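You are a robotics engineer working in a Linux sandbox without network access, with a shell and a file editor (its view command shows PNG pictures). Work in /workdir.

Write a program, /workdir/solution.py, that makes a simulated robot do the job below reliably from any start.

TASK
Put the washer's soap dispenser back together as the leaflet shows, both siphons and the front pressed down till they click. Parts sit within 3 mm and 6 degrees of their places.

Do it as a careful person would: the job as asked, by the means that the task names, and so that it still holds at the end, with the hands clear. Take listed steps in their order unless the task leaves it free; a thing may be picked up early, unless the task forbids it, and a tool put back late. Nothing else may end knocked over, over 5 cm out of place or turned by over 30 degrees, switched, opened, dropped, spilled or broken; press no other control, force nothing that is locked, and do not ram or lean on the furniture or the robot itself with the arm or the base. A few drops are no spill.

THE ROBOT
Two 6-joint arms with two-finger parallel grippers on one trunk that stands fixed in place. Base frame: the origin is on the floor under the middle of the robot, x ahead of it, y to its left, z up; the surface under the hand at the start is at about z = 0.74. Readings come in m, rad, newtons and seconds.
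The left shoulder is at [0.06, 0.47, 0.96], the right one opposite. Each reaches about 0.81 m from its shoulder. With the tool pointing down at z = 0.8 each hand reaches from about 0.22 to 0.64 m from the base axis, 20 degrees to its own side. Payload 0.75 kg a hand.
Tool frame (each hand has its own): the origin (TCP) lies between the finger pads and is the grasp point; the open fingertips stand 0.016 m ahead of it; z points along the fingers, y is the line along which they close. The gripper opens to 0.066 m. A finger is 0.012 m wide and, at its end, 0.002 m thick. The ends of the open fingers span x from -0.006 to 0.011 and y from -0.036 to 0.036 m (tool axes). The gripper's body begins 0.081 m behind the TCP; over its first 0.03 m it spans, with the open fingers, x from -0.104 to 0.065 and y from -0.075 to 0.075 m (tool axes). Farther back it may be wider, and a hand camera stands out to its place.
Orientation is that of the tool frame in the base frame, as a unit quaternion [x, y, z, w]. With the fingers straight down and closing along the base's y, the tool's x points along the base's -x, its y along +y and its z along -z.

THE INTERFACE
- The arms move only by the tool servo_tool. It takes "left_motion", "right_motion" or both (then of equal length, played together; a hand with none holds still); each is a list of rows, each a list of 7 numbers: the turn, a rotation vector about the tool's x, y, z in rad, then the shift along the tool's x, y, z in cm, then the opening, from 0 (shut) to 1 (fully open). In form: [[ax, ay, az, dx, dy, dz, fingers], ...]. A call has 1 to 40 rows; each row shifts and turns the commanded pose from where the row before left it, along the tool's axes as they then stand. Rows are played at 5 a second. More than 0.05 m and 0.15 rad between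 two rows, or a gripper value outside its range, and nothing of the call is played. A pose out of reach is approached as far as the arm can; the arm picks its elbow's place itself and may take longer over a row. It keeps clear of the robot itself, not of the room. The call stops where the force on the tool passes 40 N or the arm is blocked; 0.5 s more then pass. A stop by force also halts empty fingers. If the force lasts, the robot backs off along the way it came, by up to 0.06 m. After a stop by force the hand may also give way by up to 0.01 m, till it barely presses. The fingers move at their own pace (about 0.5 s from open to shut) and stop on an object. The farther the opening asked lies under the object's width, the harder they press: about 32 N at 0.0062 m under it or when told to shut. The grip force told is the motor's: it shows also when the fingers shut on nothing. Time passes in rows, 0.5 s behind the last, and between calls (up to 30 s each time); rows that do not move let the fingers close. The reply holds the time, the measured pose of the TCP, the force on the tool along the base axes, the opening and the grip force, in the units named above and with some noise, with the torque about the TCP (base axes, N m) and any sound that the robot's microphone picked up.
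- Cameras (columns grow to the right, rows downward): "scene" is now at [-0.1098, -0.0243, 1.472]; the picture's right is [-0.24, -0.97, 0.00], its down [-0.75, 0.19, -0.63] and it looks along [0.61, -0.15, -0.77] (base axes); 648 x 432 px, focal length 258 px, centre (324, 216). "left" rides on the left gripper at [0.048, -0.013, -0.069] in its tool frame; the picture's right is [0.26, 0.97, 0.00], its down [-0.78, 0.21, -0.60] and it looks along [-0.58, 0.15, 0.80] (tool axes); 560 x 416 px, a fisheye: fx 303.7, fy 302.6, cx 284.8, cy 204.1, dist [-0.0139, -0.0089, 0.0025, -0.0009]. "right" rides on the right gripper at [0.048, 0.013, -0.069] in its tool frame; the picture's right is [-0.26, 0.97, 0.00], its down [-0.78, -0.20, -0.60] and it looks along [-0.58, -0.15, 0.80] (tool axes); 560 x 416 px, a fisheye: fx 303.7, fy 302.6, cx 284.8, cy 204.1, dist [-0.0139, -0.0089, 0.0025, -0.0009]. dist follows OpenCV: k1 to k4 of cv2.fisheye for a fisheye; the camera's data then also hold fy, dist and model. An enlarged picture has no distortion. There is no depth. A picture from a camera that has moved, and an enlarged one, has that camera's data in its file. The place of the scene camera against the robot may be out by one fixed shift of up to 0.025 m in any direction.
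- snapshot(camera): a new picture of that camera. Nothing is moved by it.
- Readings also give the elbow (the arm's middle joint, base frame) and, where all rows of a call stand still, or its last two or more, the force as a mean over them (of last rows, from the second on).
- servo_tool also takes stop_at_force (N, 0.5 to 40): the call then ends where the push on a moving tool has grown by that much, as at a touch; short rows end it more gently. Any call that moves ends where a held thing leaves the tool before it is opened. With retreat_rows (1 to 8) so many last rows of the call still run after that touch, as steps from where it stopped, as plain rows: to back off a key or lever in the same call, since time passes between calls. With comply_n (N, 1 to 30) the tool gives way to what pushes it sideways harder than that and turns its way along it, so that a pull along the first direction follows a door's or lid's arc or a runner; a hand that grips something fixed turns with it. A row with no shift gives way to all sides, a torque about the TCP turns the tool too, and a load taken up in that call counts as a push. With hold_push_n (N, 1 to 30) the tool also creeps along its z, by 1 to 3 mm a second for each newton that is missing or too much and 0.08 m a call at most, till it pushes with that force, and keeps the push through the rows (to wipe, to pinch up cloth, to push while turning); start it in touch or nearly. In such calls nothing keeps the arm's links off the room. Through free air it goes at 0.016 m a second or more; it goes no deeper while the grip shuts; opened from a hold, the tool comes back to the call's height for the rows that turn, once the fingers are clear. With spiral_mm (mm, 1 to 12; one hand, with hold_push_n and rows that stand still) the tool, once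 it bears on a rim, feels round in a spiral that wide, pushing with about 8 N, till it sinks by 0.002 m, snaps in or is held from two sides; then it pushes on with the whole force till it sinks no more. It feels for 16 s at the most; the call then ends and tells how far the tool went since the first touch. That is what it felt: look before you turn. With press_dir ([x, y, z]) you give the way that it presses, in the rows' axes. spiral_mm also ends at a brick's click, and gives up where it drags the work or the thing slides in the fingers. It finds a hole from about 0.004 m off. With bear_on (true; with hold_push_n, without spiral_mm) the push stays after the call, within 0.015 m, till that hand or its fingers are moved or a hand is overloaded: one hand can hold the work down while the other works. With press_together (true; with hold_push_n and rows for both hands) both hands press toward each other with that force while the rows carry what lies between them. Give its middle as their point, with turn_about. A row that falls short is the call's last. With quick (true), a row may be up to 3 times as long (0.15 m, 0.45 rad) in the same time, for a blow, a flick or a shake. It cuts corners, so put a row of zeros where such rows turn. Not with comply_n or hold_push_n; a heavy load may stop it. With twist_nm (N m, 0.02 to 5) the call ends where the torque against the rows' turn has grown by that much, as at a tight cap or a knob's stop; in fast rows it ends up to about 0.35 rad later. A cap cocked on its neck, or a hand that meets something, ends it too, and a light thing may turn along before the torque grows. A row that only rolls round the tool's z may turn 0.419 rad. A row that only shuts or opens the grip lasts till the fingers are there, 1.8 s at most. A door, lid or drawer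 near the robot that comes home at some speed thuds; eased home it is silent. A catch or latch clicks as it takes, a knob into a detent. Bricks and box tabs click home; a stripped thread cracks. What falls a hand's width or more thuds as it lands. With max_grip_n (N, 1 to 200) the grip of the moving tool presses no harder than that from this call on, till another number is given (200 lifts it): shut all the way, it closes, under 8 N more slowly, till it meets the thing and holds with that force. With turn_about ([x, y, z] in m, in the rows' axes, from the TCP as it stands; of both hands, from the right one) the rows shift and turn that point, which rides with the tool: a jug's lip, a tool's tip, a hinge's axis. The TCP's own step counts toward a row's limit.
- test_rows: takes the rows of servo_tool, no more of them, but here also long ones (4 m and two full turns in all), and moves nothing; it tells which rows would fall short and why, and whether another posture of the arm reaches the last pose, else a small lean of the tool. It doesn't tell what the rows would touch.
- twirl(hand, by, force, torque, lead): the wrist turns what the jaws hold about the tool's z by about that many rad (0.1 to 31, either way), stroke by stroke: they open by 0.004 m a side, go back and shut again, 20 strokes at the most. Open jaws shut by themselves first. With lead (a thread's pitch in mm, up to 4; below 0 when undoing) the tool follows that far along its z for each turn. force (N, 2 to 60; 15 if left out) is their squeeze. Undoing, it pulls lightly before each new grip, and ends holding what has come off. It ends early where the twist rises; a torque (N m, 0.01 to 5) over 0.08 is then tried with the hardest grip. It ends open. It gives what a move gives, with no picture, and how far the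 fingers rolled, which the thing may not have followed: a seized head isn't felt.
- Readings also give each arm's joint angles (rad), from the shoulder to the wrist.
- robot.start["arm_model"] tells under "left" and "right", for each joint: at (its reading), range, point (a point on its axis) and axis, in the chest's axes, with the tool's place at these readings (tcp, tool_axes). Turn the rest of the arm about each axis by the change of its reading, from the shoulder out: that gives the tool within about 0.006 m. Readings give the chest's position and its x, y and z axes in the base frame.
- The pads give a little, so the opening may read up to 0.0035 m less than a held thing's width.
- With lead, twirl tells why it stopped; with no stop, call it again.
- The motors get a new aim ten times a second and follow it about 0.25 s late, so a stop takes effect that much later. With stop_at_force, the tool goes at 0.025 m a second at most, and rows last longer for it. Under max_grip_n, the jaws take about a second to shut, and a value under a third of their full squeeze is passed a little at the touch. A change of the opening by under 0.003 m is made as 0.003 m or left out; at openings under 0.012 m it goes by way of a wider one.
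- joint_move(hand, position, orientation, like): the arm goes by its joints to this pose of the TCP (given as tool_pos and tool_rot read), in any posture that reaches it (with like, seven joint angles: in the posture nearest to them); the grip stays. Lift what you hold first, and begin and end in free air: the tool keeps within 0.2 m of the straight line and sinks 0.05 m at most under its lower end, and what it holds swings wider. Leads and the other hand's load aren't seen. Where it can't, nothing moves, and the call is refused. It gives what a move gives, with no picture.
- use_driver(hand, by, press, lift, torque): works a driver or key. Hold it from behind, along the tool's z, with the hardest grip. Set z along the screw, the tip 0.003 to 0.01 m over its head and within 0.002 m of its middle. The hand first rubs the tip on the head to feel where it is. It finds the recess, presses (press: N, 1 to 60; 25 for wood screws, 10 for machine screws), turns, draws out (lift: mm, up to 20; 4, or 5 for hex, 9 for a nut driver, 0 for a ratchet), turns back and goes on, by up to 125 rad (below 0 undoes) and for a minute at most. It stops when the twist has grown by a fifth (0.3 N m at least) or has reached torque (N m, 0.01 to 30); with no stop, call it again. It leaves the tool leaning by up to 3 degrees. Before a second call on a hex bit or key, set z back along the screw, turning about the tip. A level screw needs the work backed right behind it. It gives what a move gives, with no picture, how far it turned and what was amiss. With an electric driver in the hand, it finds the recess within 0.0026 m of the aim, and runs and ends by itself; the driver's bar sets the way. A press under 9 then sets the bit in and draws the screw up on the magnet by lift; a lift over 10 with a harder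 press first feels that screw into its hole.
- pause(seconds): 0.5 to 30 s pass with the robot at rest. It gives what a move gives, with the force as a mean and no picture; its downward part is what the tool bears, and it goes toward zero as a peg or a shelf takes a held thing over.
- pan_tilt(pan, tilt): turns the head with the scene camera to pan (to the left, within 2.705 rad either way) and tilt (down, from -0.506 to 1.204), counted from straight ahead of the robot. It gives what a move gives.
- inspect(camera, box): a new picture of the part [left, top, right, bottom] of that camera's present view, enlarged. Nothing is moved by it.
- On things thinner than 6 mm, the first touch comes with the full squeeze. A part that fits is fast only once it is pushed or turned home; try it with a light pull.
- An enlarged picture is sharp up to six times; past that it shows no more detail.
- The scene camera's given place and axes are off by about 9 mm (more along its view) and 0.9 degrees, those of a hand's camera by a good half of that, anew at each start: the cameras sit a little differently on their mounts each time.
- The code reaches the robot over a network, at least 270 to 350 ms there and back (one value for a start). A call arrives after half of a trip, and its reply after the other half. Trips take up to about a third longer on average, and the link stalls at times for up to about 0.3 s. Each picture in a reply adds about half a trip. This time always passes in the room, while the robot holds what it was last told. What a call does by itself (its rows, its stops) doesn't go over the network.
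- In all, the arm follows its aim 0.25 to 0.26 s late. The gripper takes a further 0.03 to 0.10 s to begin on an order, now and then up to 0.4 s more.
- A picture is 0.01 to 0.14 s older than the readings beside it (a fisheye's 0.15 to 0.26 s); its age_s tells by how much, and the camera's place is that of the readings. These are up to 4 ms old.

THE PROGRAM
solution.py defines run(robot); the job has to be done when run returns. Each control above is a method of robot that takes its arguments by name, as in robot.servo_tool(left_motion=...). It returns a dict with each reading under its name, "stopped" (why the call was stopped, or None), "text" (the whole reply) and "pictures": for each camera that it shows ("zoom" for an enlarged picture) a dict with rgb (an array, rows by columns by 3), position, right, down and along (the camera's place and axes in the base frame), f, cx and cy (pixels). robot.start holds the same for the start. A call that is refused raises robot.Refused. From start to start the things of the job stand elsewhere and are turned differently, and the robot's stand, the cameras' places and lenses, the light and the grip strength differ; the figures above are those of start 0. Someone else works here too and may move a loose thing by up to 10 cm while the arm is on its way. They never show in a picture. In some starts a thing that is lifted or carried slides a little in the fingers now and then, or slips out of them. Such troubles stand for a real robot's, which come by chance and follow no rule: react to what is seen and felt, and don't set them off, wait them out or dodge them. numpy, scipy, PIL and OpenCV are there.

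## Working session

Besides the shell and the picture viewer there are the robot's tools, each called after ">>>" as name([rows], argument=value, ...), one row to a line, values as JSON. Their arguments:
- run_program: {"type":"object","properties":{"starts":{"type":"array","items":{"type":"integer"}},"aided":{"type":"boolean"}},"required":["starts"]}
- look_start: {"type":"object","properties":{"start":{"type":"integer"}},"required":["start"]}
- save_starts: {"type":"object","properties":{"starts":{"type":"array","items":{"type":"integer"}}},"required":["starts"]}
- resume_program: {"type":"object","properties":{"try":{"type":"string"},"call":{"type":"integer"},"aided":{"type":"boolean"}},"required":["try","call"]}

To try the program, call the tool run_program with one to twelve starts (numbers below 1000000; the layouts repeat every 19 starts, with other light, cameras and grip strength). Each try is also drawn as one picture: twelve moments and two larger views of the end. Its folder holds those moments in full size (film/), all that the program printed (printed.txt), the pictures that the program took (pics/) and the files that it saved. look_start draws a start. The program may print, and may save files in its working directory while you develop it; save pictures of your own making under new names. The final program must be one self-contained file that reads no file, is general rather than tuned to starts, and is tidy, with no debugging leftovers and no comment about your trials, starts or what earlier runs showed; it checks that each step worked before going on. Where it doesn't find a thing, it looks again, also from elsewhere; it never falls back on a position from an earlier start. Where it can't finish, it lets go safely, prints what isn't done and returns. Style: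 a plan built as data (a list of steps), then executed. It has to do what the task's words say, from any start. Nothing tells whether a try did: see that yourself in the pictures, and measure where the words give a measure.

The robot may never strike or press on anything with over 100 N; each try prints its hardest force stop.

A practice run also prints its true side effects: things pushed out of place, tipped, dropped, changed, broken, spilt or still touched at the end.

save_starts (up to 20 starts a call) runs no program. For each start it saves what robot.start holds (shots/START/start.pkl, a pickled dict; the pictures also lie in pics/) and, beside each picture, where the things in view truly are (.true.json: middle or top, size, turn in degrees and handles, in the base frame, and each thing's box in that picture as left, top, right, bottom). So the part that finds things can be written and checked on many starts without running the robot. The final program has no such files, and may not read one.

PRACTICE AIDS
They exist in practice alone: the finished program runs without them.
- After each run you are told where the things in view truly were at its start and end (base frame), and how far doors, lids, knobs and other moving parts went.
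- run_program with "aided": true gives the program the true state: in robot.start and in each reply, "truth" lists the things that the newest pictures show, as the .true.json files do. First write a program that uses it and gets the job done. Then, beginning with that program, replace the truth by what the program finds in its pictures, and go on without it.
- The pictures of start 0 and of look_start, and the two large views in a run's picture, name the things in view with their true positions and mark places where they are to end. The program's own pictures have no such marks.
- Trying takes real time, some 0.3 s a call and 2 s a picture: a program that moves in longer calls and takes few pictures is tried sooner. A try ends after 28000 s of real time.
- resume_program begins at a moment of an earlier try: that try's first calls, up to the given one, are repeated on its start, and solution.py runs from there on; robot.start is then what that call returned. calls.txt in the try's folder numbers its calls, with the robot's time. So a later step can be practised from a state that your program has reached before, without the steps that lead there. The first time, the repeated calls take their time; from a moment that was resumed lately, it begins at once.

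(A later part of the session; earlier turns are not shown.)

View /tmp/a.jpg

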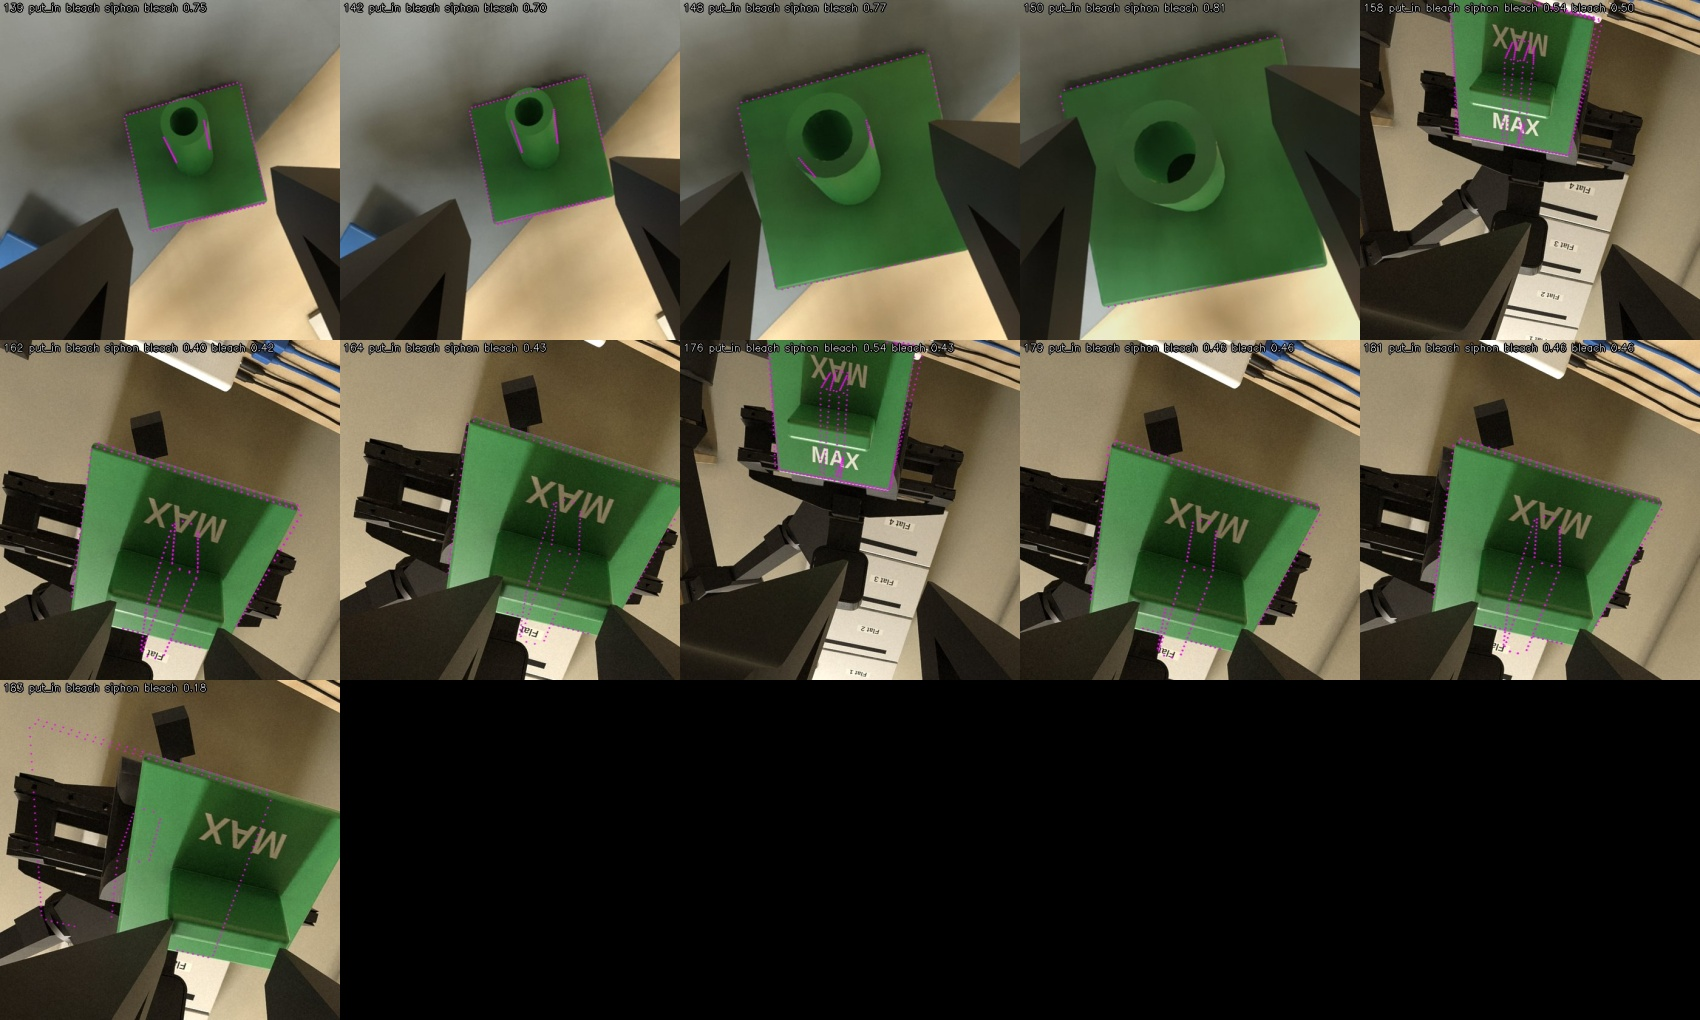

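```bash
cd /workdir/dev; ls -la; wc -l p*.py; cat mk.py; ls /workdir/runs | tail -5
```

```text
total 372
drwxr-xr-x  2 agent agent  4096 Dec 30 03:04 .
drwxr-xr-x 12 agent agent  4096 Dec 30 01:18 ..
-rw-r--r--  1 agent agent  1409 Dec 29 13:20 bundle.py
-rw-r--r--  1 agent agent  9818 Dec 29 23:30 dbg.py
-rwxr-xr-x  1 agent agent   412 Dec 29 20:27 dr.sh
-rwxr-xr-x  1 agent agent   310 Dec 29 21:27 ds.sh
-rwxr-xr-x  1 agent agent   252 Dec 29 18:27 lg.sh
-rw-r--r--  1 agent agent  2446 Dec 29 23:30 lib.py
-rw-r--r--  1 agent agent   767 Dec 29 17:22 mk.py
-rw-r--r--  1 agent agent   720 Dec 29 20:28 mx.py
-rw-r--r--  1 agent agent 12425 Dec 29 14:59 old_p7_v1.txt
-rw-r--r--  1 agent agent  1781 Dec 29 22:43 p1_geom.py
-rw-r--r--  1 agent agent  8401 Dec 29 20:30 p2_shape.py
-rw-r--r--  1 agent agent 14726 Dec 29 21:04 p3_view.py
-rw-r--r--  1 agent agent  1737 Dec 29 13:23 p4_chain.py
-rw-r--r--  1 agent agent 15510 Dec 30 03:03 p5_arm.py
-rw-r--r--  1 agent agent  2406 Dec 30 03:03 p6_things.py
-rw-r--r--  1 agent agent 44463 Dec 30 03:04 p7_job.py
-rw-r--r--  1 agent agent   819 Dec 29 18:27 sh.py
-rw-r--r--  1 agent agent  1958 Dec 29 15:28 sm.py
-rw-r--r--  1 agent agent  1894 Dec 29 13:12 t1.py
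-rw-r--r--  1 agent agent   992 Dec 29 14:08 t10.py
-rw-r--r--  1 agent agent   790 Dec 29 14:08 t11.py
-rw-r--r--  1 agent agent   604 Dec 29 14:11 t12.py
-rw-r--r--  1 agent agent   844 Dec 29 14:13 t13.py
-rw-r--r--  1 agent agent   907 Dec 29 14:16 t14.py
-rw-r--r--  1 agent agent   327 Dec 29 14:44 t15.py
-rw-r--r--  1 agent agent   657 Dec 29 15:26 t16.py
-rw-r--r--  1 agent agent   782 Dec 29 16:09 t17.py
-rw-r--r--  1 agent agent   994 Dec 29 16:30 t18.py
-rw-r--r--  1 agent agent  1446 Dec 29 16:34 t19.py
-rw-r--r--  1 agent agent   581 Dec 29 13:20 t2.py
-rw-r--r--  1 agent agent  1049 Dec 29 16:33 t20.py
-rw-r--r--  1 agent agent   851 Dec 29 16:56 t21.py
-rw-r--r--  1 agent agent   606 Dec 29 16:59 t22.py
-rw-r--r--  1 agent agent   816 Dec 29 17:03 t23.py
-rw-r--r--  1 agent agent   384 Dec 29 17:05 t24.py
-rw-r--r--  1 agent agent  1950 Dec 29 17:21 t25.py
-rw-r--r--  1 agent agent   954 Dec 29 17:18 t26.py
-rw-r--r--  1 agent agent   268 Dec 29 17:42 t27.py
-rw-r--r--  1 agent agent   972 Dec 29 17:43 t28.py
-rw-r--r--  1 agent agent   301 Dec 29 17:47 t29.py
-rw-r--r--  1 agent agent  3564 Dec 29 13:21 t3.py
-rw-r--r--  1 agent agent   592 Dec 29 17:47 t30.py
-rw-r--r--  1 agent agent  2118 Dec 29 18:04 t31.py
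-rw-r--r--  1 agent agent  1717 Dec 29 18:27 t32.py
-rw-r--r--  1 agent agent  2252 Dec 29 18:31 t33.py
-rw-r--r--  1 agent agent   809 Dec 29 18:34 t34.py
-rw-r--r--  1 agent agent  1270 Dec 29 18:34 t35.py
-rw-r--r--  1 agent agent  1250 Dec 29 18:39 t36.py
-rw-r--r--  1 agent agent  1195 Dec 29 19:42 t37.py
-rw-r--r--  1 agent agent  1376 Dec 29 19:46 t38.py
-rw-r--r--  1 agent agent  1275 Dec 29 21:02 t39.py
-rw-r--r--  1 agent agent  1407 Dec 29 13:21 t3m.py
-rw-r--r--  1 agent agent   799 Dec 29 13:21 t4.py
-rw-r--r--  1 agent agent  1161 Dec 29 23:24 t40.py
-rw-r--r--  1 agent agent  1247 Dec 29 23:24 t41.py
-rw-r--r--  1 agent agent   242 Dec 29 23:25 t42.py
-rw-r--r--  1 agent agent  2022 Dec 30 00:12 t43.py
-rw-r--r--  1 agent agent  1468 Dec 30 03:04 t44.py
-rw-r--r--  1 agent agent   274 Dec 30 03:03 t45.py
-rw-r--r--  1 agent agent  1314 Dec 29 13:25 t5.py
-rw-r--r--  1 agent agent  2022 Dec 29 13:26 t6.py
-rw-r--r--  1 agent agent   687 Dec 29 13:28 t7.py
-rw-r--r--  1 agent agent   477 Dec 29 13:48 t8.py
-rw-r--r--  1 agent agent   806 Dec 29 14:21 t9.py
-rw-r--r--  1 agent agent  1589 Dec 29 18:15 x_collect.py
-rw-r--r--  1 agent agent  1882 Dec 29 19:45 x_drop.py
-rw-r--r--  1 agent agent   926 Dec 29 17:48 x_peek.py
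-rw-r--r--  1 agent agent  2078 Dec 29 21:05 x_slip.py
   76 p1_geom.py
  148 p2_shape.py
  243 p3_view.py
   37 p4_chain.py
  311 p5_arm.py
   36 p6_things.py
  816 p7_job.py
 1667 total
"""mk.py [final | RUN CALL]: builds solution.py"""
import sys,glob,pickle,base64,zlib,os,re
D=os.path.dirname(os.path.abspath(__file__))
src=''.join(open(f).read() for f in sorted(glob.glob(D+'/p[0-9]_*.py')))
a=[x for x in sys.argv[1:] if x[0]!='+']; extra=[x[1:] for x in sys.argv[1:] if x[0]=='+']
if a[:1]!=['final']:
    res=''
    if a:
        st=pickle.load(open(f'{D}/../runs/{a[0]}/start.pkl','rb'))
        res=base64.b64encode(zlib.compress(pickle.dumps((st,int(a[1]),pickle.load(open(f'{D}/../runs/{a[0]}/state{int(a[1]):03d}.pkl','rb')))))).decode()
    src+=open(D+'/dbg.py').read()+'_RESUME = %r\n'%res
    for x in extra: src+=open(f'{D}/x_{x}.py').read() if '=' not in x else x+'\n'
compile(src,'s','exec'); open(D+'/../solution.py','w').write(src)
050_start4
050_start9
051_start12
052_start9
053_start16
```

```bash
cd /workdir/dev; cat p7_job.py
```

```text
class Part:
    """How a part is held and where it belongs. Lengths in mm, angles in degrees."""

    def __init__(self, seat, tab, thick, tips, lean, way, within, spots=(), clicks=False, turns=(0, 180), edge_on=False):
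        self.seat = pose(np.array(seat) * MM)               # in the tray's frame
        self.tab = flat(tab[0] * MM, 0, 0, tab[1] * DEG)    # the fingers close along its y
        self.thick, self.tips = thick * MM, tips * MM       # what lies between the pads, and the height of the fingertips
        self.lean = lean * DEG                              # the best lean of the hand
        self.way = np.array(way) * MM                       # the way in, counted from the seat; it begins in free air
        self.within = within * MM                           # how exactly it has to begin
        self.clicks, self.turns = clicks, np.array(turns) * DEG
        self.edge_on = edge_on                              # the holding hand sees too little of it, so the other one watches
        # Where else to take it once it has toppled: a point, the axis that the fingers close along, what lies between them.
        self.spots = [(pose(np.array(point) * MM, ACROSS[axis]), span * MM) for point, axis, span in spots]

    def gap(self, A, B):
        """The gap between two poses of the part, whichever way round it is."""
        return min((gap(A @ flat(0, 0, 0, turn), B) for turn in self.turns), key=lambda miss: np.linalg.norm(miss[3:]))


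def straight(*heights):
    return [(0, 0, z) for z in heights]


ACROSS = {"x": (0, 0, np.pi / 2), "y": (0, 0, 0), "z": (np.pi / 2, 0, 0)}
BY_THE_BODY = ([((x, 0, z), "y", 45) for x in (-28, 0, 28) for z in (9, 20)]
               + [((x, y, 20), "z", 40) for x in (-30, 30) for y in (-19, 19)] + [((x, 0, 20), "z", 40) for x in (-38, 38)])
BY_THE_STEM = [((0, 0, z), axis, 14) for z in (9, 17) for axis in "xy"]
BY_THE_CAP = {length: [((x, 0, 36), "y", 48) for x in (-14, 14)] + [((0, y, 36), "x", length) for y in (-14, 14)] for length in (48, 62)}
BY_THE_EDGES = [((0, 0, z), "y", 58) for z in (12, 22)] + [((0, y, 16), "x", 3.2) for y in (-21, 0, 21)]

# The front goes down outside the wall, comes up against it, and feels from side to side for its hooks to drop in.
HOOK_ON = [(14, 0, 42), (4, 0, 37), (-2, 0, 27), (-2.5, 0, 18), (-3, 2.5, 17.5), (-3.5, -2.5, 17), (-3.5, 0, 16), (-3.5, 0, 8), (-3.5, 0, 0)]

PARTS = {
    "insert": Part((-76.75, 31, 4.2), (0, 90), 6, 41, -20, straight(49, 37, 25, 12, 0), 1.3, BY_THE_BODY),
    "bleach siphon": Part((5, 31, 7), (0, 0), 6, 39, -15, straight(32.5, 22, 11, 0), .9, BY_THE_STEM + BY_THE_CAP[48], clicks=True),
    "softener siphon": Part((78, 31, 7), (0, 0), 6, 39, -15, straight(32.5, 22, 11, 0), .9, BY_THE_STEM + BY_THE_CAP[62], clicks=True),
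    "divider": Part((-20, -27.5, 4.2), (0, 0), 27.6, 46.5, -15, straight(49, 37, 25, 12, 0), 1.1, BY_THE_EDGES),
    "front": Part((130.3, 0, 0), (4, 90), 18, 59, 0, HOOK_ON, 1.3, clicks=True, turns=(0,), edge_on=True),
}


# ---------------------------------------------------------------- the job

TABLE = 0.74
FARTHEST = .6                       # how far ahead a part may be looked for; beyond lies the leaflet
CLEAR = TABLE + .108                # a height that is clear of everything on the table
LOW = TABLE + .048                  # and one that is clear of the empty board's pegs
TOPPLED = 25 * DEG                  # a part that tilts more does not stand
GAPE = 18 * MM                      # how much wider than a thing the fingers open to take it
# Where to feel round when a part catches, and where to aim it anew if that does not help (mm, in the tray's frame).
FEEL = [(0, 0), (1.5, 0), (0, 1.5), (-1.5, 0), (0, -1.5), (3, 0), (0, 3), (-3, 0), (0, -3), (3, 0), (0, 0)]
AIMS = [(0, 0), (0, 1.5), (0, -1.5), (1.5, 0), (-1.5, 0), (1.2, 2.7), (-1.2, 2.7), (1.2, -2.7), (-1.2, -2.7)]
PARK = {"left": flat(.42, .33, 1.02, 0) @ DOWN, "right": flat(.42, -.38, 1.02, 0) @ DOWN}
# How the tray stands by the board: where its front end points, how far its middle is from the board's edge, and
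# between which x. End on, the front is put on in the middle of the table and not at its edge.
STANDS = {"alongside": (np.pi, .076, (.372, .372)), "end on": (-np.pi / 2, .165, (.35, .4))}
MEETING = (.38, -.02, .97)          # where one hand passes a part to the other
UP = np.array([0, 0, 1.])
SOMEWHAT_LIKE, VERY_LIKE = 1.5, 2.1  # likenesses that are worth a closer look, and that end a search

# A way to take a thing: the tool's pose and the direction that it comes from, both in the thing's frame, then what
# lies between the pads and by how much that may differ.
Grip = collections.namedtuple("Grip", "arm hold up thick by_tab play", defaults=(False, 0))


def pinch(height, yaw=0.0, lean=0.0):
    """The tool's pose with its pads round the z axis and its fingertips down to that height."""
    tips = (-7 * MM * np.sin(lean), 0, height + 4.8 * MM * abs(np.sin(lean)))
    return flat(0, 0, 0, yaw) @ pose(tips) @ DOWN @ pose(turn=(0, lean, 0)) @ pose(-TIPS)


def opening(thick):
    return min(thick + GAPE, Arm.FULL_WIDTH)


def box_round(middle, reach):
    """The corners of a flat box on the table."""
    return np.array([(middle[0] + x, middle[1] + y, TABLE + z) for x in (-reach[0], reach[0]) for y in (-reach[1], reach[1]) for z in (0, .06)])


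def lying(name):
    """Turns that topple a part, spread over the ways in which it can lie."""
    if name == "front":
        return [pose(turn=(0, tilt * DEG, 0)) for tilt in (-90, -65, -42, 50, 90)]
    return [pose(turn=(0, tilt, 0)) @ flat(0, 0, 0, yaw) for tilt in np.array([25, 47, 67, 90, 115, 143, 170]) * DEG
            for yaw in np.linspace(0, np.pi, 2 * int(3.6 * np.sin(tilt) + .5), endpoint=False)]


def lookalikes(name, T):
    """Poses in which a toppled part looks much the same: turned round on the spot, or with its bulk kept in place."""
    shape = SHAPES[name]
    yield nudge(T @ pose(shape.middle), np.r_[0, 0, 0, 0, 0, np.pi]) @ pose(-shape.middle)
    for turn in np.eye(3) if name == "front" else np.array([(1, 0, 0), (0, 0, .5), (.707, .707, 0)]):
        yield T @ pose(shape.bulk, np.pi * turn) @ pose(-shape.bulk)


def best(options):
    return max(options, key=lambda option: option[0], default=(None, None))[1]


class Job:
    """What is known of the table, and the steps of the plan."""

    def __init__(self, robot):
        self.left, self.right, self.head = Arm(robot, "left"), Arm(robot, "right"), Head(robot)
        self.where = {}     # the pose of each thing, as last seen
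        self.board = None   # and of the draining board
        self.racks = []     # the pegs and racks on the board, each with its pose there
        self.stand = None   # how the tray is to stand
        self.seated = []    # the parts that are in the tray
        self.load = None    # the part in a hand
        self.grip = None    # how it was taken
        self.held = None    # its pose in the tool's frame
        self.picked = None  # its pose where it was picked up
        self.failed = []    # the tool's poses at which taking a part has not worked

    def other_arm(self, arm):
        return self.left if arm is self.right else self.right

    def carries(self, arm):
        return bool(self.load) and arm is self.grip.arm

    def loose(self):
        return [name for name in PARTS if name not in self.seated + [self.load]]

    # ---- looking

    def others(self, name):
        """The things that may hide the named one or be in the way."""
        return [(SHAPES[other], T) for other, T in self.where.items() if other not in [name] + self.seated * (name == "tray")]

    def riders(self, name, T):
        """What shows on a thing at that pose, besides its own edges."""
        if name == "front" and tilt_of(T) > TOPPLED:
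            return [(BAR, np.eye(4))]
        return [(SHAPES[part], PARTS[part].seat) for part in self.seated if name == "tray"]

    def found(self, name, T):
        self.where[name] = T
        if name == "tray":
            self.where.update({part: T @ PARTS[part].seat for part in self.seated})

    def upright(self, view, name, middle, reach):
        """The best fit of a thing that stands within reach of a spot, turned any way."""
        shape = SHAPES[name]
        if name == "tray":
            guess = flat(*middle, TABLE, 0)
            return view.find(shape, guess, reach, np.pi, rise=.03, tip=DEG, riders=self.riders(name, guess), tries=6)
        return surest(view.find(shape, flat(*middle, TABLE + 4 * MM, yaw), reach, np.pi / 2, 5 * MM, (4 if name == "insert" else 1) * DEG,
                                [(SHAPES["tray"], self.where["tray"])], tries=6)
                      for yaw in (np.pi / 2, -np.pi / 2)[:3 - len(PARTS[name].turns)])

    def refit(self, view, name, T, swing=6 * DEG, tip=3 * DEG, reach=25 * MM, tries=4):
        """The best fit near a pose, marked down where the part cannot be."""
        fit = view.find(SHAPES[name], T, reach, swing, 14 * MM, tip, [(SHAPES["tray"], self.where["tray"])], self.riders(name, T), tries, True)
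        doubt = 2 * (fit.T[0, 3] > FARTHEST)
        if name == "front" and tilt_of(fit.T) > TOPPLED:
            # Its face is told by the bar. Toppling turns it about its length, which keeps its direction.
            at = inv(view.camera) @ fit.T
            bar = view.fit(BAR, at, spread(2 * MM, DEG), [(SHAPES[name], at)])
            doubt += 2 * (.5 - bar.quality) * np.isfinite(bar.merit) + .4 * (fit.T[:3, 1] @ self.where.get(name, fit.T)[:3, 1] < 0)
        return fit._replace(merit=fit.merit - doubt)

    def scan(self, view, name, middle, reach):
        """The likeliest few ways in which a part stands or lies within reach of a spot."""
        shape = SHAPES[name]
        fits = [self.refit(view, name, self.upright(view, name, middle, reach).T)]
        spots = [(pixel, view.spot(pixel, TABLE)[:2]) for pixel in view.patches(shape.colour)[1]]
        pixels = [pixel for pixel, spot in spots if np.abs(spot - middle).max() < reach + .05 and spot[0] < FARTHEST]
        for pixel, turn in itertools.product(pixels[:2], lying(name)):
            spot = view.spot(pixel, TABLE + 6 * MM - shape.bottom(turn @ pose(-shape.middle)))
            near, tries = (50 * MM, 6) if name == "front" else (20 * MM, 2)
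            fits.append(self.refit(view, name, pose(spot) @ turn @ pose(-shape.middle), np.pi, 10 * DEG, near, tries))
        kept = []
        for fit in sorted(fits, key=lambda fit: -fit.merit):
            if all(np.linalg.norm(PARTS[name].gap(other.T, fit.T) / np.repeat([.04, 12 * DEG], 3)) > 1 for other in kept):
                kept.append(fit)
        return kept[:5]

    def cover_others(self, view, name):
        """Leave out of a picture the other things of the same colour."""
        for other, T in self.where.items():
            if other != name and SHAPES[other].colour == SHAPES[name].colour:
                fit = view.find(SHAPES[other], T, 30 * MM, 6 * DEG, 12 * MM, 3 * DEG, self.others(other), self.riders(other, T))
                view.cover(apply(inv(view.camera) @ (fit.T if fit.quality > .45 else T), SHAPES[other].corners), 4)
        return view

    def look_down(self, spot, height):
        """A picture of a spot from above, by a free hand; None if none gets there."""
        options = []
        for arm, yaw, lean in itertools.product((self.right, self.left), np.arange(-3, 4) * 30 * DEG, (0, 20 * DEG, 40 * DEG)):
            T = flat(*spot, TABLE, yaw) @ DOWN @ pose(turn=(0, -lean, 0)) @ pose((-height / 8, 0, -height / np.cos(lean / 2)))
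            if not self.carries(arm) and arm.room(T) > 0:
                options.append((min(arm.room(T), .3) - .5 * lean - .1 * abs(yaw) + .1 * (arm is self.right), (arm, T)))
        if options:
            arm, T = best(options)
            arm.grip(Arm.FULL_WIDTH)
            arm.move(T)
            view = arm.look()
            self.park(arm)
            return view

    def views(self, name):
        """Pictures to look for a thing in, each with the middle and the reach of what it covers."""
        if name in self.where:
            spot = self.where[name][:2, 3]
            yield self.head.look(box_round(spot, .15 + SHAPES[name].bounds[1, [0, 0]] / 2)), spot, .15
        for spot in ((.42, -.3), (.42, 0), (.42, .3)):
            yield self.head.look(box_round(spot, (.24, .24))), spot, .22
        for spot in itertools.product((.28, .48), (-.35, -.1, .15)):
            yield self.look_down(spot, .22), spot, .14

    def second_look(self, first, name, fits):
        """Tell from two pictures together how a part lies. Returns the poses that may be right, each with its likeness."""
        shape, options = SHAPES[name], []
        spot = apply(fits[0].T, shape.middle)[:2]
        second = self.cover_others(self.look_down(spot, .11 + 1.3 * shape.bounds[1, 1]) or first, name)
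        poses = [fit.T for fit in fits + self.scan(second, name, spot, .09)]
        poses += [twin for T in poses if tilt_of(T) > TOPPLED for twin in lookalikes(name, T)]
        for T in poses:
            a, b = (self.refit(view, name, T) for view in (first, second))
            likeness = (a.merit + b.merit - np.linalg.norm(gap(a.T, b.T)[3:])) / 2 + .15 * (tilt_of(b.T) < 10 * DEG)
            if b.quality > .45 and likeness > SOMEWHAT_LIKE:
                options.append((likeness, b.T))
        return options

    def search(self, name):
        """Look for a thing from one place after another."""
        options = []
        for view, spot, reach in self.views(name):
            if view and name == "tray":
                fit = self.upright(view, name, spot, reach)
                if fit.quality > .5:
                    return self.found(name, fit.T)
            elif view:
                fits = self.scan(self.cover_others(view, name), name, spot, reach)
                if fits[0].merit > SOMEWHAT_LIKE:
                    options += self.second_look(view, name, fits)
                if any(likeness > VERY_LIKE for likeness, _ in options):
                    break
        if not options:
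            raise Trouble("the %s is not in sight" % name, name)
        self.found(name, best(options))

    def survey(self):
        """Find everything with the scene camera."""
        fit = self.upright(self.head.look(box_round((.41, .12), (.19, .24))), "tray", (.42, .14), .13)
        self.found("tray", fit.T) if fit.quality > .55 else self.search("tray")
        tray = self.where["tray"]
        self.head.shift[2] += TABLE - tray[2, 3]
        self.found("tray", flat(*tray[:2, 3], TABLE, yaw_of(tray)))
        view = self.head.look(box_round((.4, -.27), (.18, .29)))
        board = view.find(SHAPES["board"], flat(.4, -.27, TABLE, -np.pi / 2), .12, .4, tip=DEG).T
        self.board = surest(view.find(SHAPES["board"], board @ pose((x, 0, 0)), .03, .02, tip=DEG) for x in (-.06, 0, .06)).T
        for name in PARTS:
            fit = self.upright(view, name, (.4, -.13 if name == "insert" else -.3), .2)
< truncated lines 261-512 >
...      """The best grip on a part: by its tab, or else one to stand it up by or that leaves the tab free for the other hand."""
        arms = (self.right,) if name == "front" else (self.right, self.left)
        options = list(self.reachable(name, [option for arm in arms for option in self.tab_grips(name, arm)]))
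        if tilt_of(self.where[name]) > TOPPLED and name == "front":
            options += self.reachable(name, self.front_grips(self.right))
        elif tilt_of(self.where[name]) > TOPPLED:
            others = self.reachable(name, [option for arm in arms for option in self.other_grips(name, arm)])
            others = sorted(others, key=lambda option: -option[0])[:60]
            options += itertools.islice(((worth, grip) for worth, grip in others if self.meeting(name, grip)), 1)
        return best(options)

    def setting(self):
        """The best pose on the board's free end for the front in the hand: upright, or else such that it comes to lie
        with its hooks up and its top to the right, from where the hand can lean over it."""
        arm, shape, hand = self.grip.arm, SHAPES["front"], gripper(opening(self.grip.thick))
        spot, options = apply(self.board, (-.1, 0, 0)), []
        for yaw, tilt in itertools.product(np.arange(0, 360, 20) * DEG, np.array([0, 90, 150, -150]) * DEG):
            T = flat(*spot, yaw) @ pose(turn=(0, tilt, 0)) @ pose(-shape.middle)
            T = lifted(T, TABLE + 6 * MM - shape.bottom(T))
            tool = T @ inv(self.held)
            if tool[2, 2] < -.45 and hand.bottom(tool) > TABLE + 6 * MM and self.room(arm, tool) > .05:
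                worth = .3 * unit(T[:2, 2]) @ (.3, -.95) - .2 * tool[2, 2] + .6 * (tilt > 0) if tilt else 1.6
                crowded = self.crowding("front", hand, tool) + self.crowding("front", shape, T)
                swing = np.linalg.norm(arm.posture(tool) - arm.q)
                options.append((worth + min(self.room(arm, tool), .3) - .4 * crowded - .05 * swing, T))
        if not options:
            raise Trouble("the front cannot be set down as it is held")
        return best(options)

    # ---- a part

    def pinched(self, name, held):
        """The pose in the hand with the tab flat between the pads."""
        tab = held @ PARTS[name].tab
        across = tab[:3, 1] * np.sign(tab[1, 1])
        held = pose(PADS, unit(np.cross(across, [0, 1, 0])) * np.arccos(min(across[1], 1))) @ pose(-PADS) @ held
        return nudge(held, np.array([0, -(held @ PARTS[name].tab)[1, 3], 0]))

    def check_load(self):
        if self.grip.arm.width < 2 * MM:
            raise Trouble("the %s has slipped out of the fingers" % self.load)

    def see_load(self, view):
        """Find how the part lies between the pads: it may have slid or swung there."""
        arm, name, fits = self.grip.arm, self.load, []
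        eye = inv(arm.tool) @ view.camera
        for drop, swing in itertools.product(np.arange(0, 19, 6) * MM, (0, -9 * DEG, 9 * DEG)):
            slip = pose(PADS + drop * -arm.tool[2, :3], (0, swing, 0)) @ pose(-PADS)
            start = inv(eye) @ self.pinched(name, slip @ self.held)
            lever = np.eye(6)
            lever[:3, 3:] = np.cross(apply(inv(eye), PADS) - start[:3, 3], np.eye(3))
            axes = np.kron(np.eye(2), eye[:3, :3]) @ lever
            belief = axes.T @ np.diag(np.array([3 * MM, .7 * MM, 3 * MM, .7 * DEG, 5 * DEG, .7 * DEG]) ** -2.) @ axes
            fits.append(view.fit(SHAPES[name], start, belief, [(SHAPES["tray"], inv(view.camera) @ self.where["tray"])]))
            if fits[0].quality > .65:
                break
        fit = max(fits, key=lambda fit: fit.quality + .08 * (fit is fits[0]))
        if fit.quality < .25:
            raise Trouble("the %s is not seen in the hand" % name)
        self.held = eye @ fit.T
        self.where[name] = arm.tool @ self.held

    def lookout(self, arm):
        """The pose from which a hand sees the tray and the back of the front."""
        seat, squint = self.where["tray"] @ PARTS["front"].seat, (10 if arm is self.right else -10) * DEG
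        return max((seat @ flat(0, 0, .165, bearing * DEG) @ flat(-.2, 0, 0, squint) @ DOWN @ pose(turn=(0, -38 * DEG, 0))
                    for bearing in (25, -25, 70, -70)), key=lambda T: min(arm.room(T), .2))

    def see_both(self, reach):
        """Find the held part and the tray in one picture."""
        self.check_load()
        arm, first, edge_on = self.grip.arm, reach > 20 * MM, PARTS[self.load].edge_on
        view = arm.look()
        self.where[self.load] = arm.tool @ self.held
        if not edge_on:
            self.see_load(view)
        tray = self.find_near(view, "tray", reach, (3 if first else .4) * DEG)
        self.found("tray", arm.level(tray) if first else tray)
        if edge_on and not first:
            view = self.other_arm(arm).look()
            view.camera = tray @ inv(self.find_near(view, "tray", 45 * MM)) @ view.camera
            self.see_load(view)

    def approach(self, name, grip):
        """Look at a part from some way off, on the way to a grip. Returns how far it is from where it was thought."""
        arm, guess = grip.arm, self.where[name]
        arm.grip(opening(grip.thick))
        arm.move(self.vantage(name, grip))
        self.found(name, self.see(arm, name, 35 * MM, (4 if tilt_of(guess) < 10 * DEG else 8) * DEG))
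        return gap(guess, self.where[name])

    def hold(self, name, grip):
        self.failed.append(self.where[name] @ grip.hold)
        held = self.take(name, grip)
        self.failed.pop()
        self.load, self.grip, self.held = name, grip, self.pinched(name, held) if grip.by_tab else held
        grip.arm.clicked = False

    def fetch(self, name):
        """Take hold of a part on the table."""
        grip = self.choose(name)
        if grip is None and tilt_of(self.where[name]) < TOPPLED:
            self.bring_tray()
            grip = self.choose(name)
        if grip is None:
            raise Trouble("no hand can take the %s where it lies" % name, name)
        self.park(self.other_arm(grip.arm))
        offset, seen = self.approach(name, grip), self.where[name]
        if tilt_of(seen) < 10 * DEG:
            self.align_head(offset[:3] * [1, 1, 0])
            self.found(name, seen)
        if self.room(grip.arm, seen @ grip.hold) < .08 or tilt_of(seen) > 10 * DEG:
            grip = self.choose(name) or grip
            self.park(self.other_arm(grip.arm))
            self.approach(name, grip)
        self.hold(name, grip)
        self.picked = self.where[name]

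    def crossed(self, name, arm):
        """Whether a hand sees a part better turned by a quarter: from below, a square cap does not tell how its tab stands."""
        view = arm.look(apply(self.where[name], 1.5 * SHAPES[name].corners))
        as_thought, turned = (self.refit(view, name, self.where[name] @ flat(0, 0, 0, turn)) for turn in (0, np.pi / 2))
        return turned.merit > as_thought.merit

    def hand_over(self):
        """Hold a part that had toppled out to the other hand, which takes it by its tab."""
        name, giver = self.load, self.grip.arm
        giver.move(lifted(giver.tool, max(0, MEETING[2] - 40 * MM - giver.tool[2, 3])), .08)
        for again in (False, True):
            T, grip = self.meeting(name, self.grip._replace(hold=inv(self.held))) or (None, None)
            if grip is None:
                raise Trouble("the other hand cannot take over the %s" % name)
            giver.move(T @ inv(self.held))
            self.check_load()
            self.found(name, giver.tool @ self.held)
            self.approach(name, grip)
            if again or not self.crossed(name, grip.arm):
                break
            self.held = self.held @ flat(0, 0, 0, np.pi / 2)
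            self.park(grip.arm)
        self.hold(name, grip)
        self.let_go(giver, 70 * MM)
        self.park(giver)

    def watch_front(self):
        """Find how the front has turned in the fingers, if the scene camera sees it past the hand."""
        self.check_load()
        shape, T, pads = SHAPES["front"], self.grip.arm.tool @ self.held, apply(self.grip.arm.tool, PADS)
        view = self.head.look(apply(T, [corner + d for corner in shape.corners for d in (-.04, .04)]))
        fit = surest(view.find(shape, pose(pads, swing * DEG * T[:3, 1]) @ pose(-pads) @ T, 25 * MM, 6 * DEG, 12 * MM, 8 * DEG,
                               riders=[(BAR, np.eye(4))]) for swing in range(-30, 31, 15))
        if fit.quality > .5:
            self.held = inv(self.grip.arm.tool) @ pose(pads, gap(T, fit.T)[3:]) @ pose(-pads) @ T

    def stand_up(self):
        """Set a front that had toppled down again, upright or at least so that it can be taken better."""
        arm = self.grip.arm
        self.rise(arm)
        if self.grip.play:
            self.held = self.pinched("front", self.held)
        for _ in range(2):
            goal = self.setting()
            arm.move(self.over(arm, goal @ inv(self.held)))
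            self.watch_front()
        self.set_down(goal)
        self.clear_away()
        self.search("front")

    def line_up(self, seat):
        """Hold the part where its way in begins. Returns how much too low it is."""
        arm, part = self.grip.arm, PARTS[self.load]
        start = pose(part.way[0]) @ seat
        for higher in (12 * MM, 0, 0, 0, 0):
            goal = lifted(self.where["tray"] @ start, higher) @ inv(self.held)
            arm.settle(goal, 3 * MM if higher else .7 * part.within, self.held[:3, 3])
            self.see_both((9 if higher else 6) * MM)
            miss = gap(arm.tool @ self.held, self.where["tray"] @ start)
            if not higher and np.hypot(*miss[:2]) < part.within and np.linalg.norm(miss[3:]) < 1.5 * DEG:
                break
        if np.hypot(*miss[:2]) > 4 * MM:
            raise Trouble("the %s does not line up with its seat" % self.load)
        return miss[2]

    def let_down(self, too_low):
        """Follow the part's way in, feeling round where it catches. Returns whether it has gone in."""
        arm, axes = self.grip.arm, self.where["tray"][:3, :3]
        steps = np.diff(PARTS[self.load].way, axis=0)
        steps[0, 2] += too_low
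        for step, after in zip(steps, [*steps[1:], None]):
            short = arm.shift(axes @ step)[2]
            if short < -4 * MM and (after is None or after[2] < -2 * MM):
                for aside in np.diff(FEEL, axis=0) * MM:
                    short = arm.shift(axes @ [*aside, 0])[2]
                    if short > -2.5 * MM:
                        break
                else:
                    return arm.clicked or after is None and short > -7 * MM
        return True

    def lower(self):
        """Carry the part to the tray and let it down into its seat."""
        arm, name = self.grip.arm, self.load
        watchers = [self.other_arm(arm)] * PARTS[name].edge_on
        if min([self.seat_for(name, arm, inv(self.held))[0]] + [watcher.room(self.lookout(watcher)) for watcher in watchers]) < 0:
            self.bring_tray()
        seat = self.seat_for(name, arm, inv(self.held))[1]
        aside = np.array([0, 50 * MM * np.sign(arm.chain.shoulder[1]), 0])
        self.carry(nudge(self.where["tray"] @ seat, aside))
        self.see_both(30 * MM)
        self.carry(self.where["tray"] @ pose(PARTS[name].way[0]) @ seat)
        for watcher in watchers:
            watcher.grip(Arm.FULL_WIDTH)
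            watcher.move(self.lookout(watcher))
        for x, y in np.array(AIMS) * MM:
            too_low, top = self.line_up(pose((x, y, 0)) @ seat), arm.tool[2, 3]
            if self.let_down(too_low):
                return self.check_load()
            arm.shift([0, 0, top + 10 * MM - arm.goal_pose[2, 3]])
            self.see_both(12 * MM)
        raise Trouble("the %s does not go into its seat" % name)

    def off_seat(self, name):
        """Look at a part in the tray. Returns how far (m) and by what turn (rad) it is off its seat."""
        arm, part = self.grip.arm, PARTS[name]
        self.found("tray", arm.level(self.see(arm, "tray", 14 * MM)))
        self.found(name, self.see(arm, name, 14 * MM))
        return part.gap(self.where["tray"] @ part.seat, self.where[name])

    def put_in(self, name):
        """Fetch a part and set it into its seat, where it has to click or to be seen in place."""
        if name in self.seated:
            return
        for _ in range(4):
            if not self.load:
                self.fetch(name)
            if self.grip.by_tab:
                break
            self.stand_up() if name == "front" else self.hand_over()
        else:
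            raise Trouble("no hand has got the %s by its tab" % name)
        self.lower()
        arm, part = self.grip.arm, PARTS[name]
        arm.press(34 if part.clicks else 4, 10 * MM)
        if part.clicks and not arm.clicked:
            raise Trouble("the %s has not clicked" % name)
        self.let_go(arm)
        if not part.clicks:
            miss = self.off_seat(name)
            if np.hypot(*miss[:2]) > 5 * MM or miss[2] > 4 * MM or np.linalg.norm(miss[3:]) > 6 * DEG:
                raise Trouble("the %s is not in its seat" % name)
        self.seated.append(name)
        self.found("tray", self.where["tray"])

    def put_back(self):
        """Set the part in the hand down where it was picked up."""
        arm = self.grip.arm
        goal = self.picked @ inv(self.held) if self.room(arm, self.picked @ inv(self.held)) > 0 else None
        if goal is None:
            goal = PARK[arm.side]
            goal = lifted(goal, TABLE + 6 * MM - SHAPES[self.load].bottom(goal @ self.held))
        arm.move(self.over(arm, goal))
        self.set_down(goal @ self.held)

    def give_up(self):
        """Leave the hands empty and clear."""
        for action in [self.clear_away] + [self.put_back, self.clear_away] * bool(self.load):
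            try:
                action()
            except Trouble as trouble:
                print("While letting go:", trouble)


PLAN = [
    ("get_ready",),
    ("survey",),
    ("bring_tray", "alongside"),
    ("put_in", "insert"),
    ("put_in", "bleach siphon"),
    ("put_in", "softener siphon"),
    ("put_in", "divider"),
    ("bring_tray", "end on"),
    ("put_in", "front"),
    ("clear_away",),
]
TRIES = 6


def run(robot):
    job = Job(robot)
    for number, (step, *things) in enumerate(PLAN):
        trouble = None
        for _ in range(TRIES):
            try:
                if trouble:
                    job.recover(trouble)
                getattr(job, step)(*things)
                break
            except (Trouble, robot.Refused) as new:
                trouble = new if isinstance(new, Trouble) else Trouble(str(new))
                print("Trouble:", trouble)
        else:
            job.give_up()
            print("Not done:", "; ".join(" ".join(left) for left in PLAN[number:]))
            return
    print("The dispenser is put together.")
```

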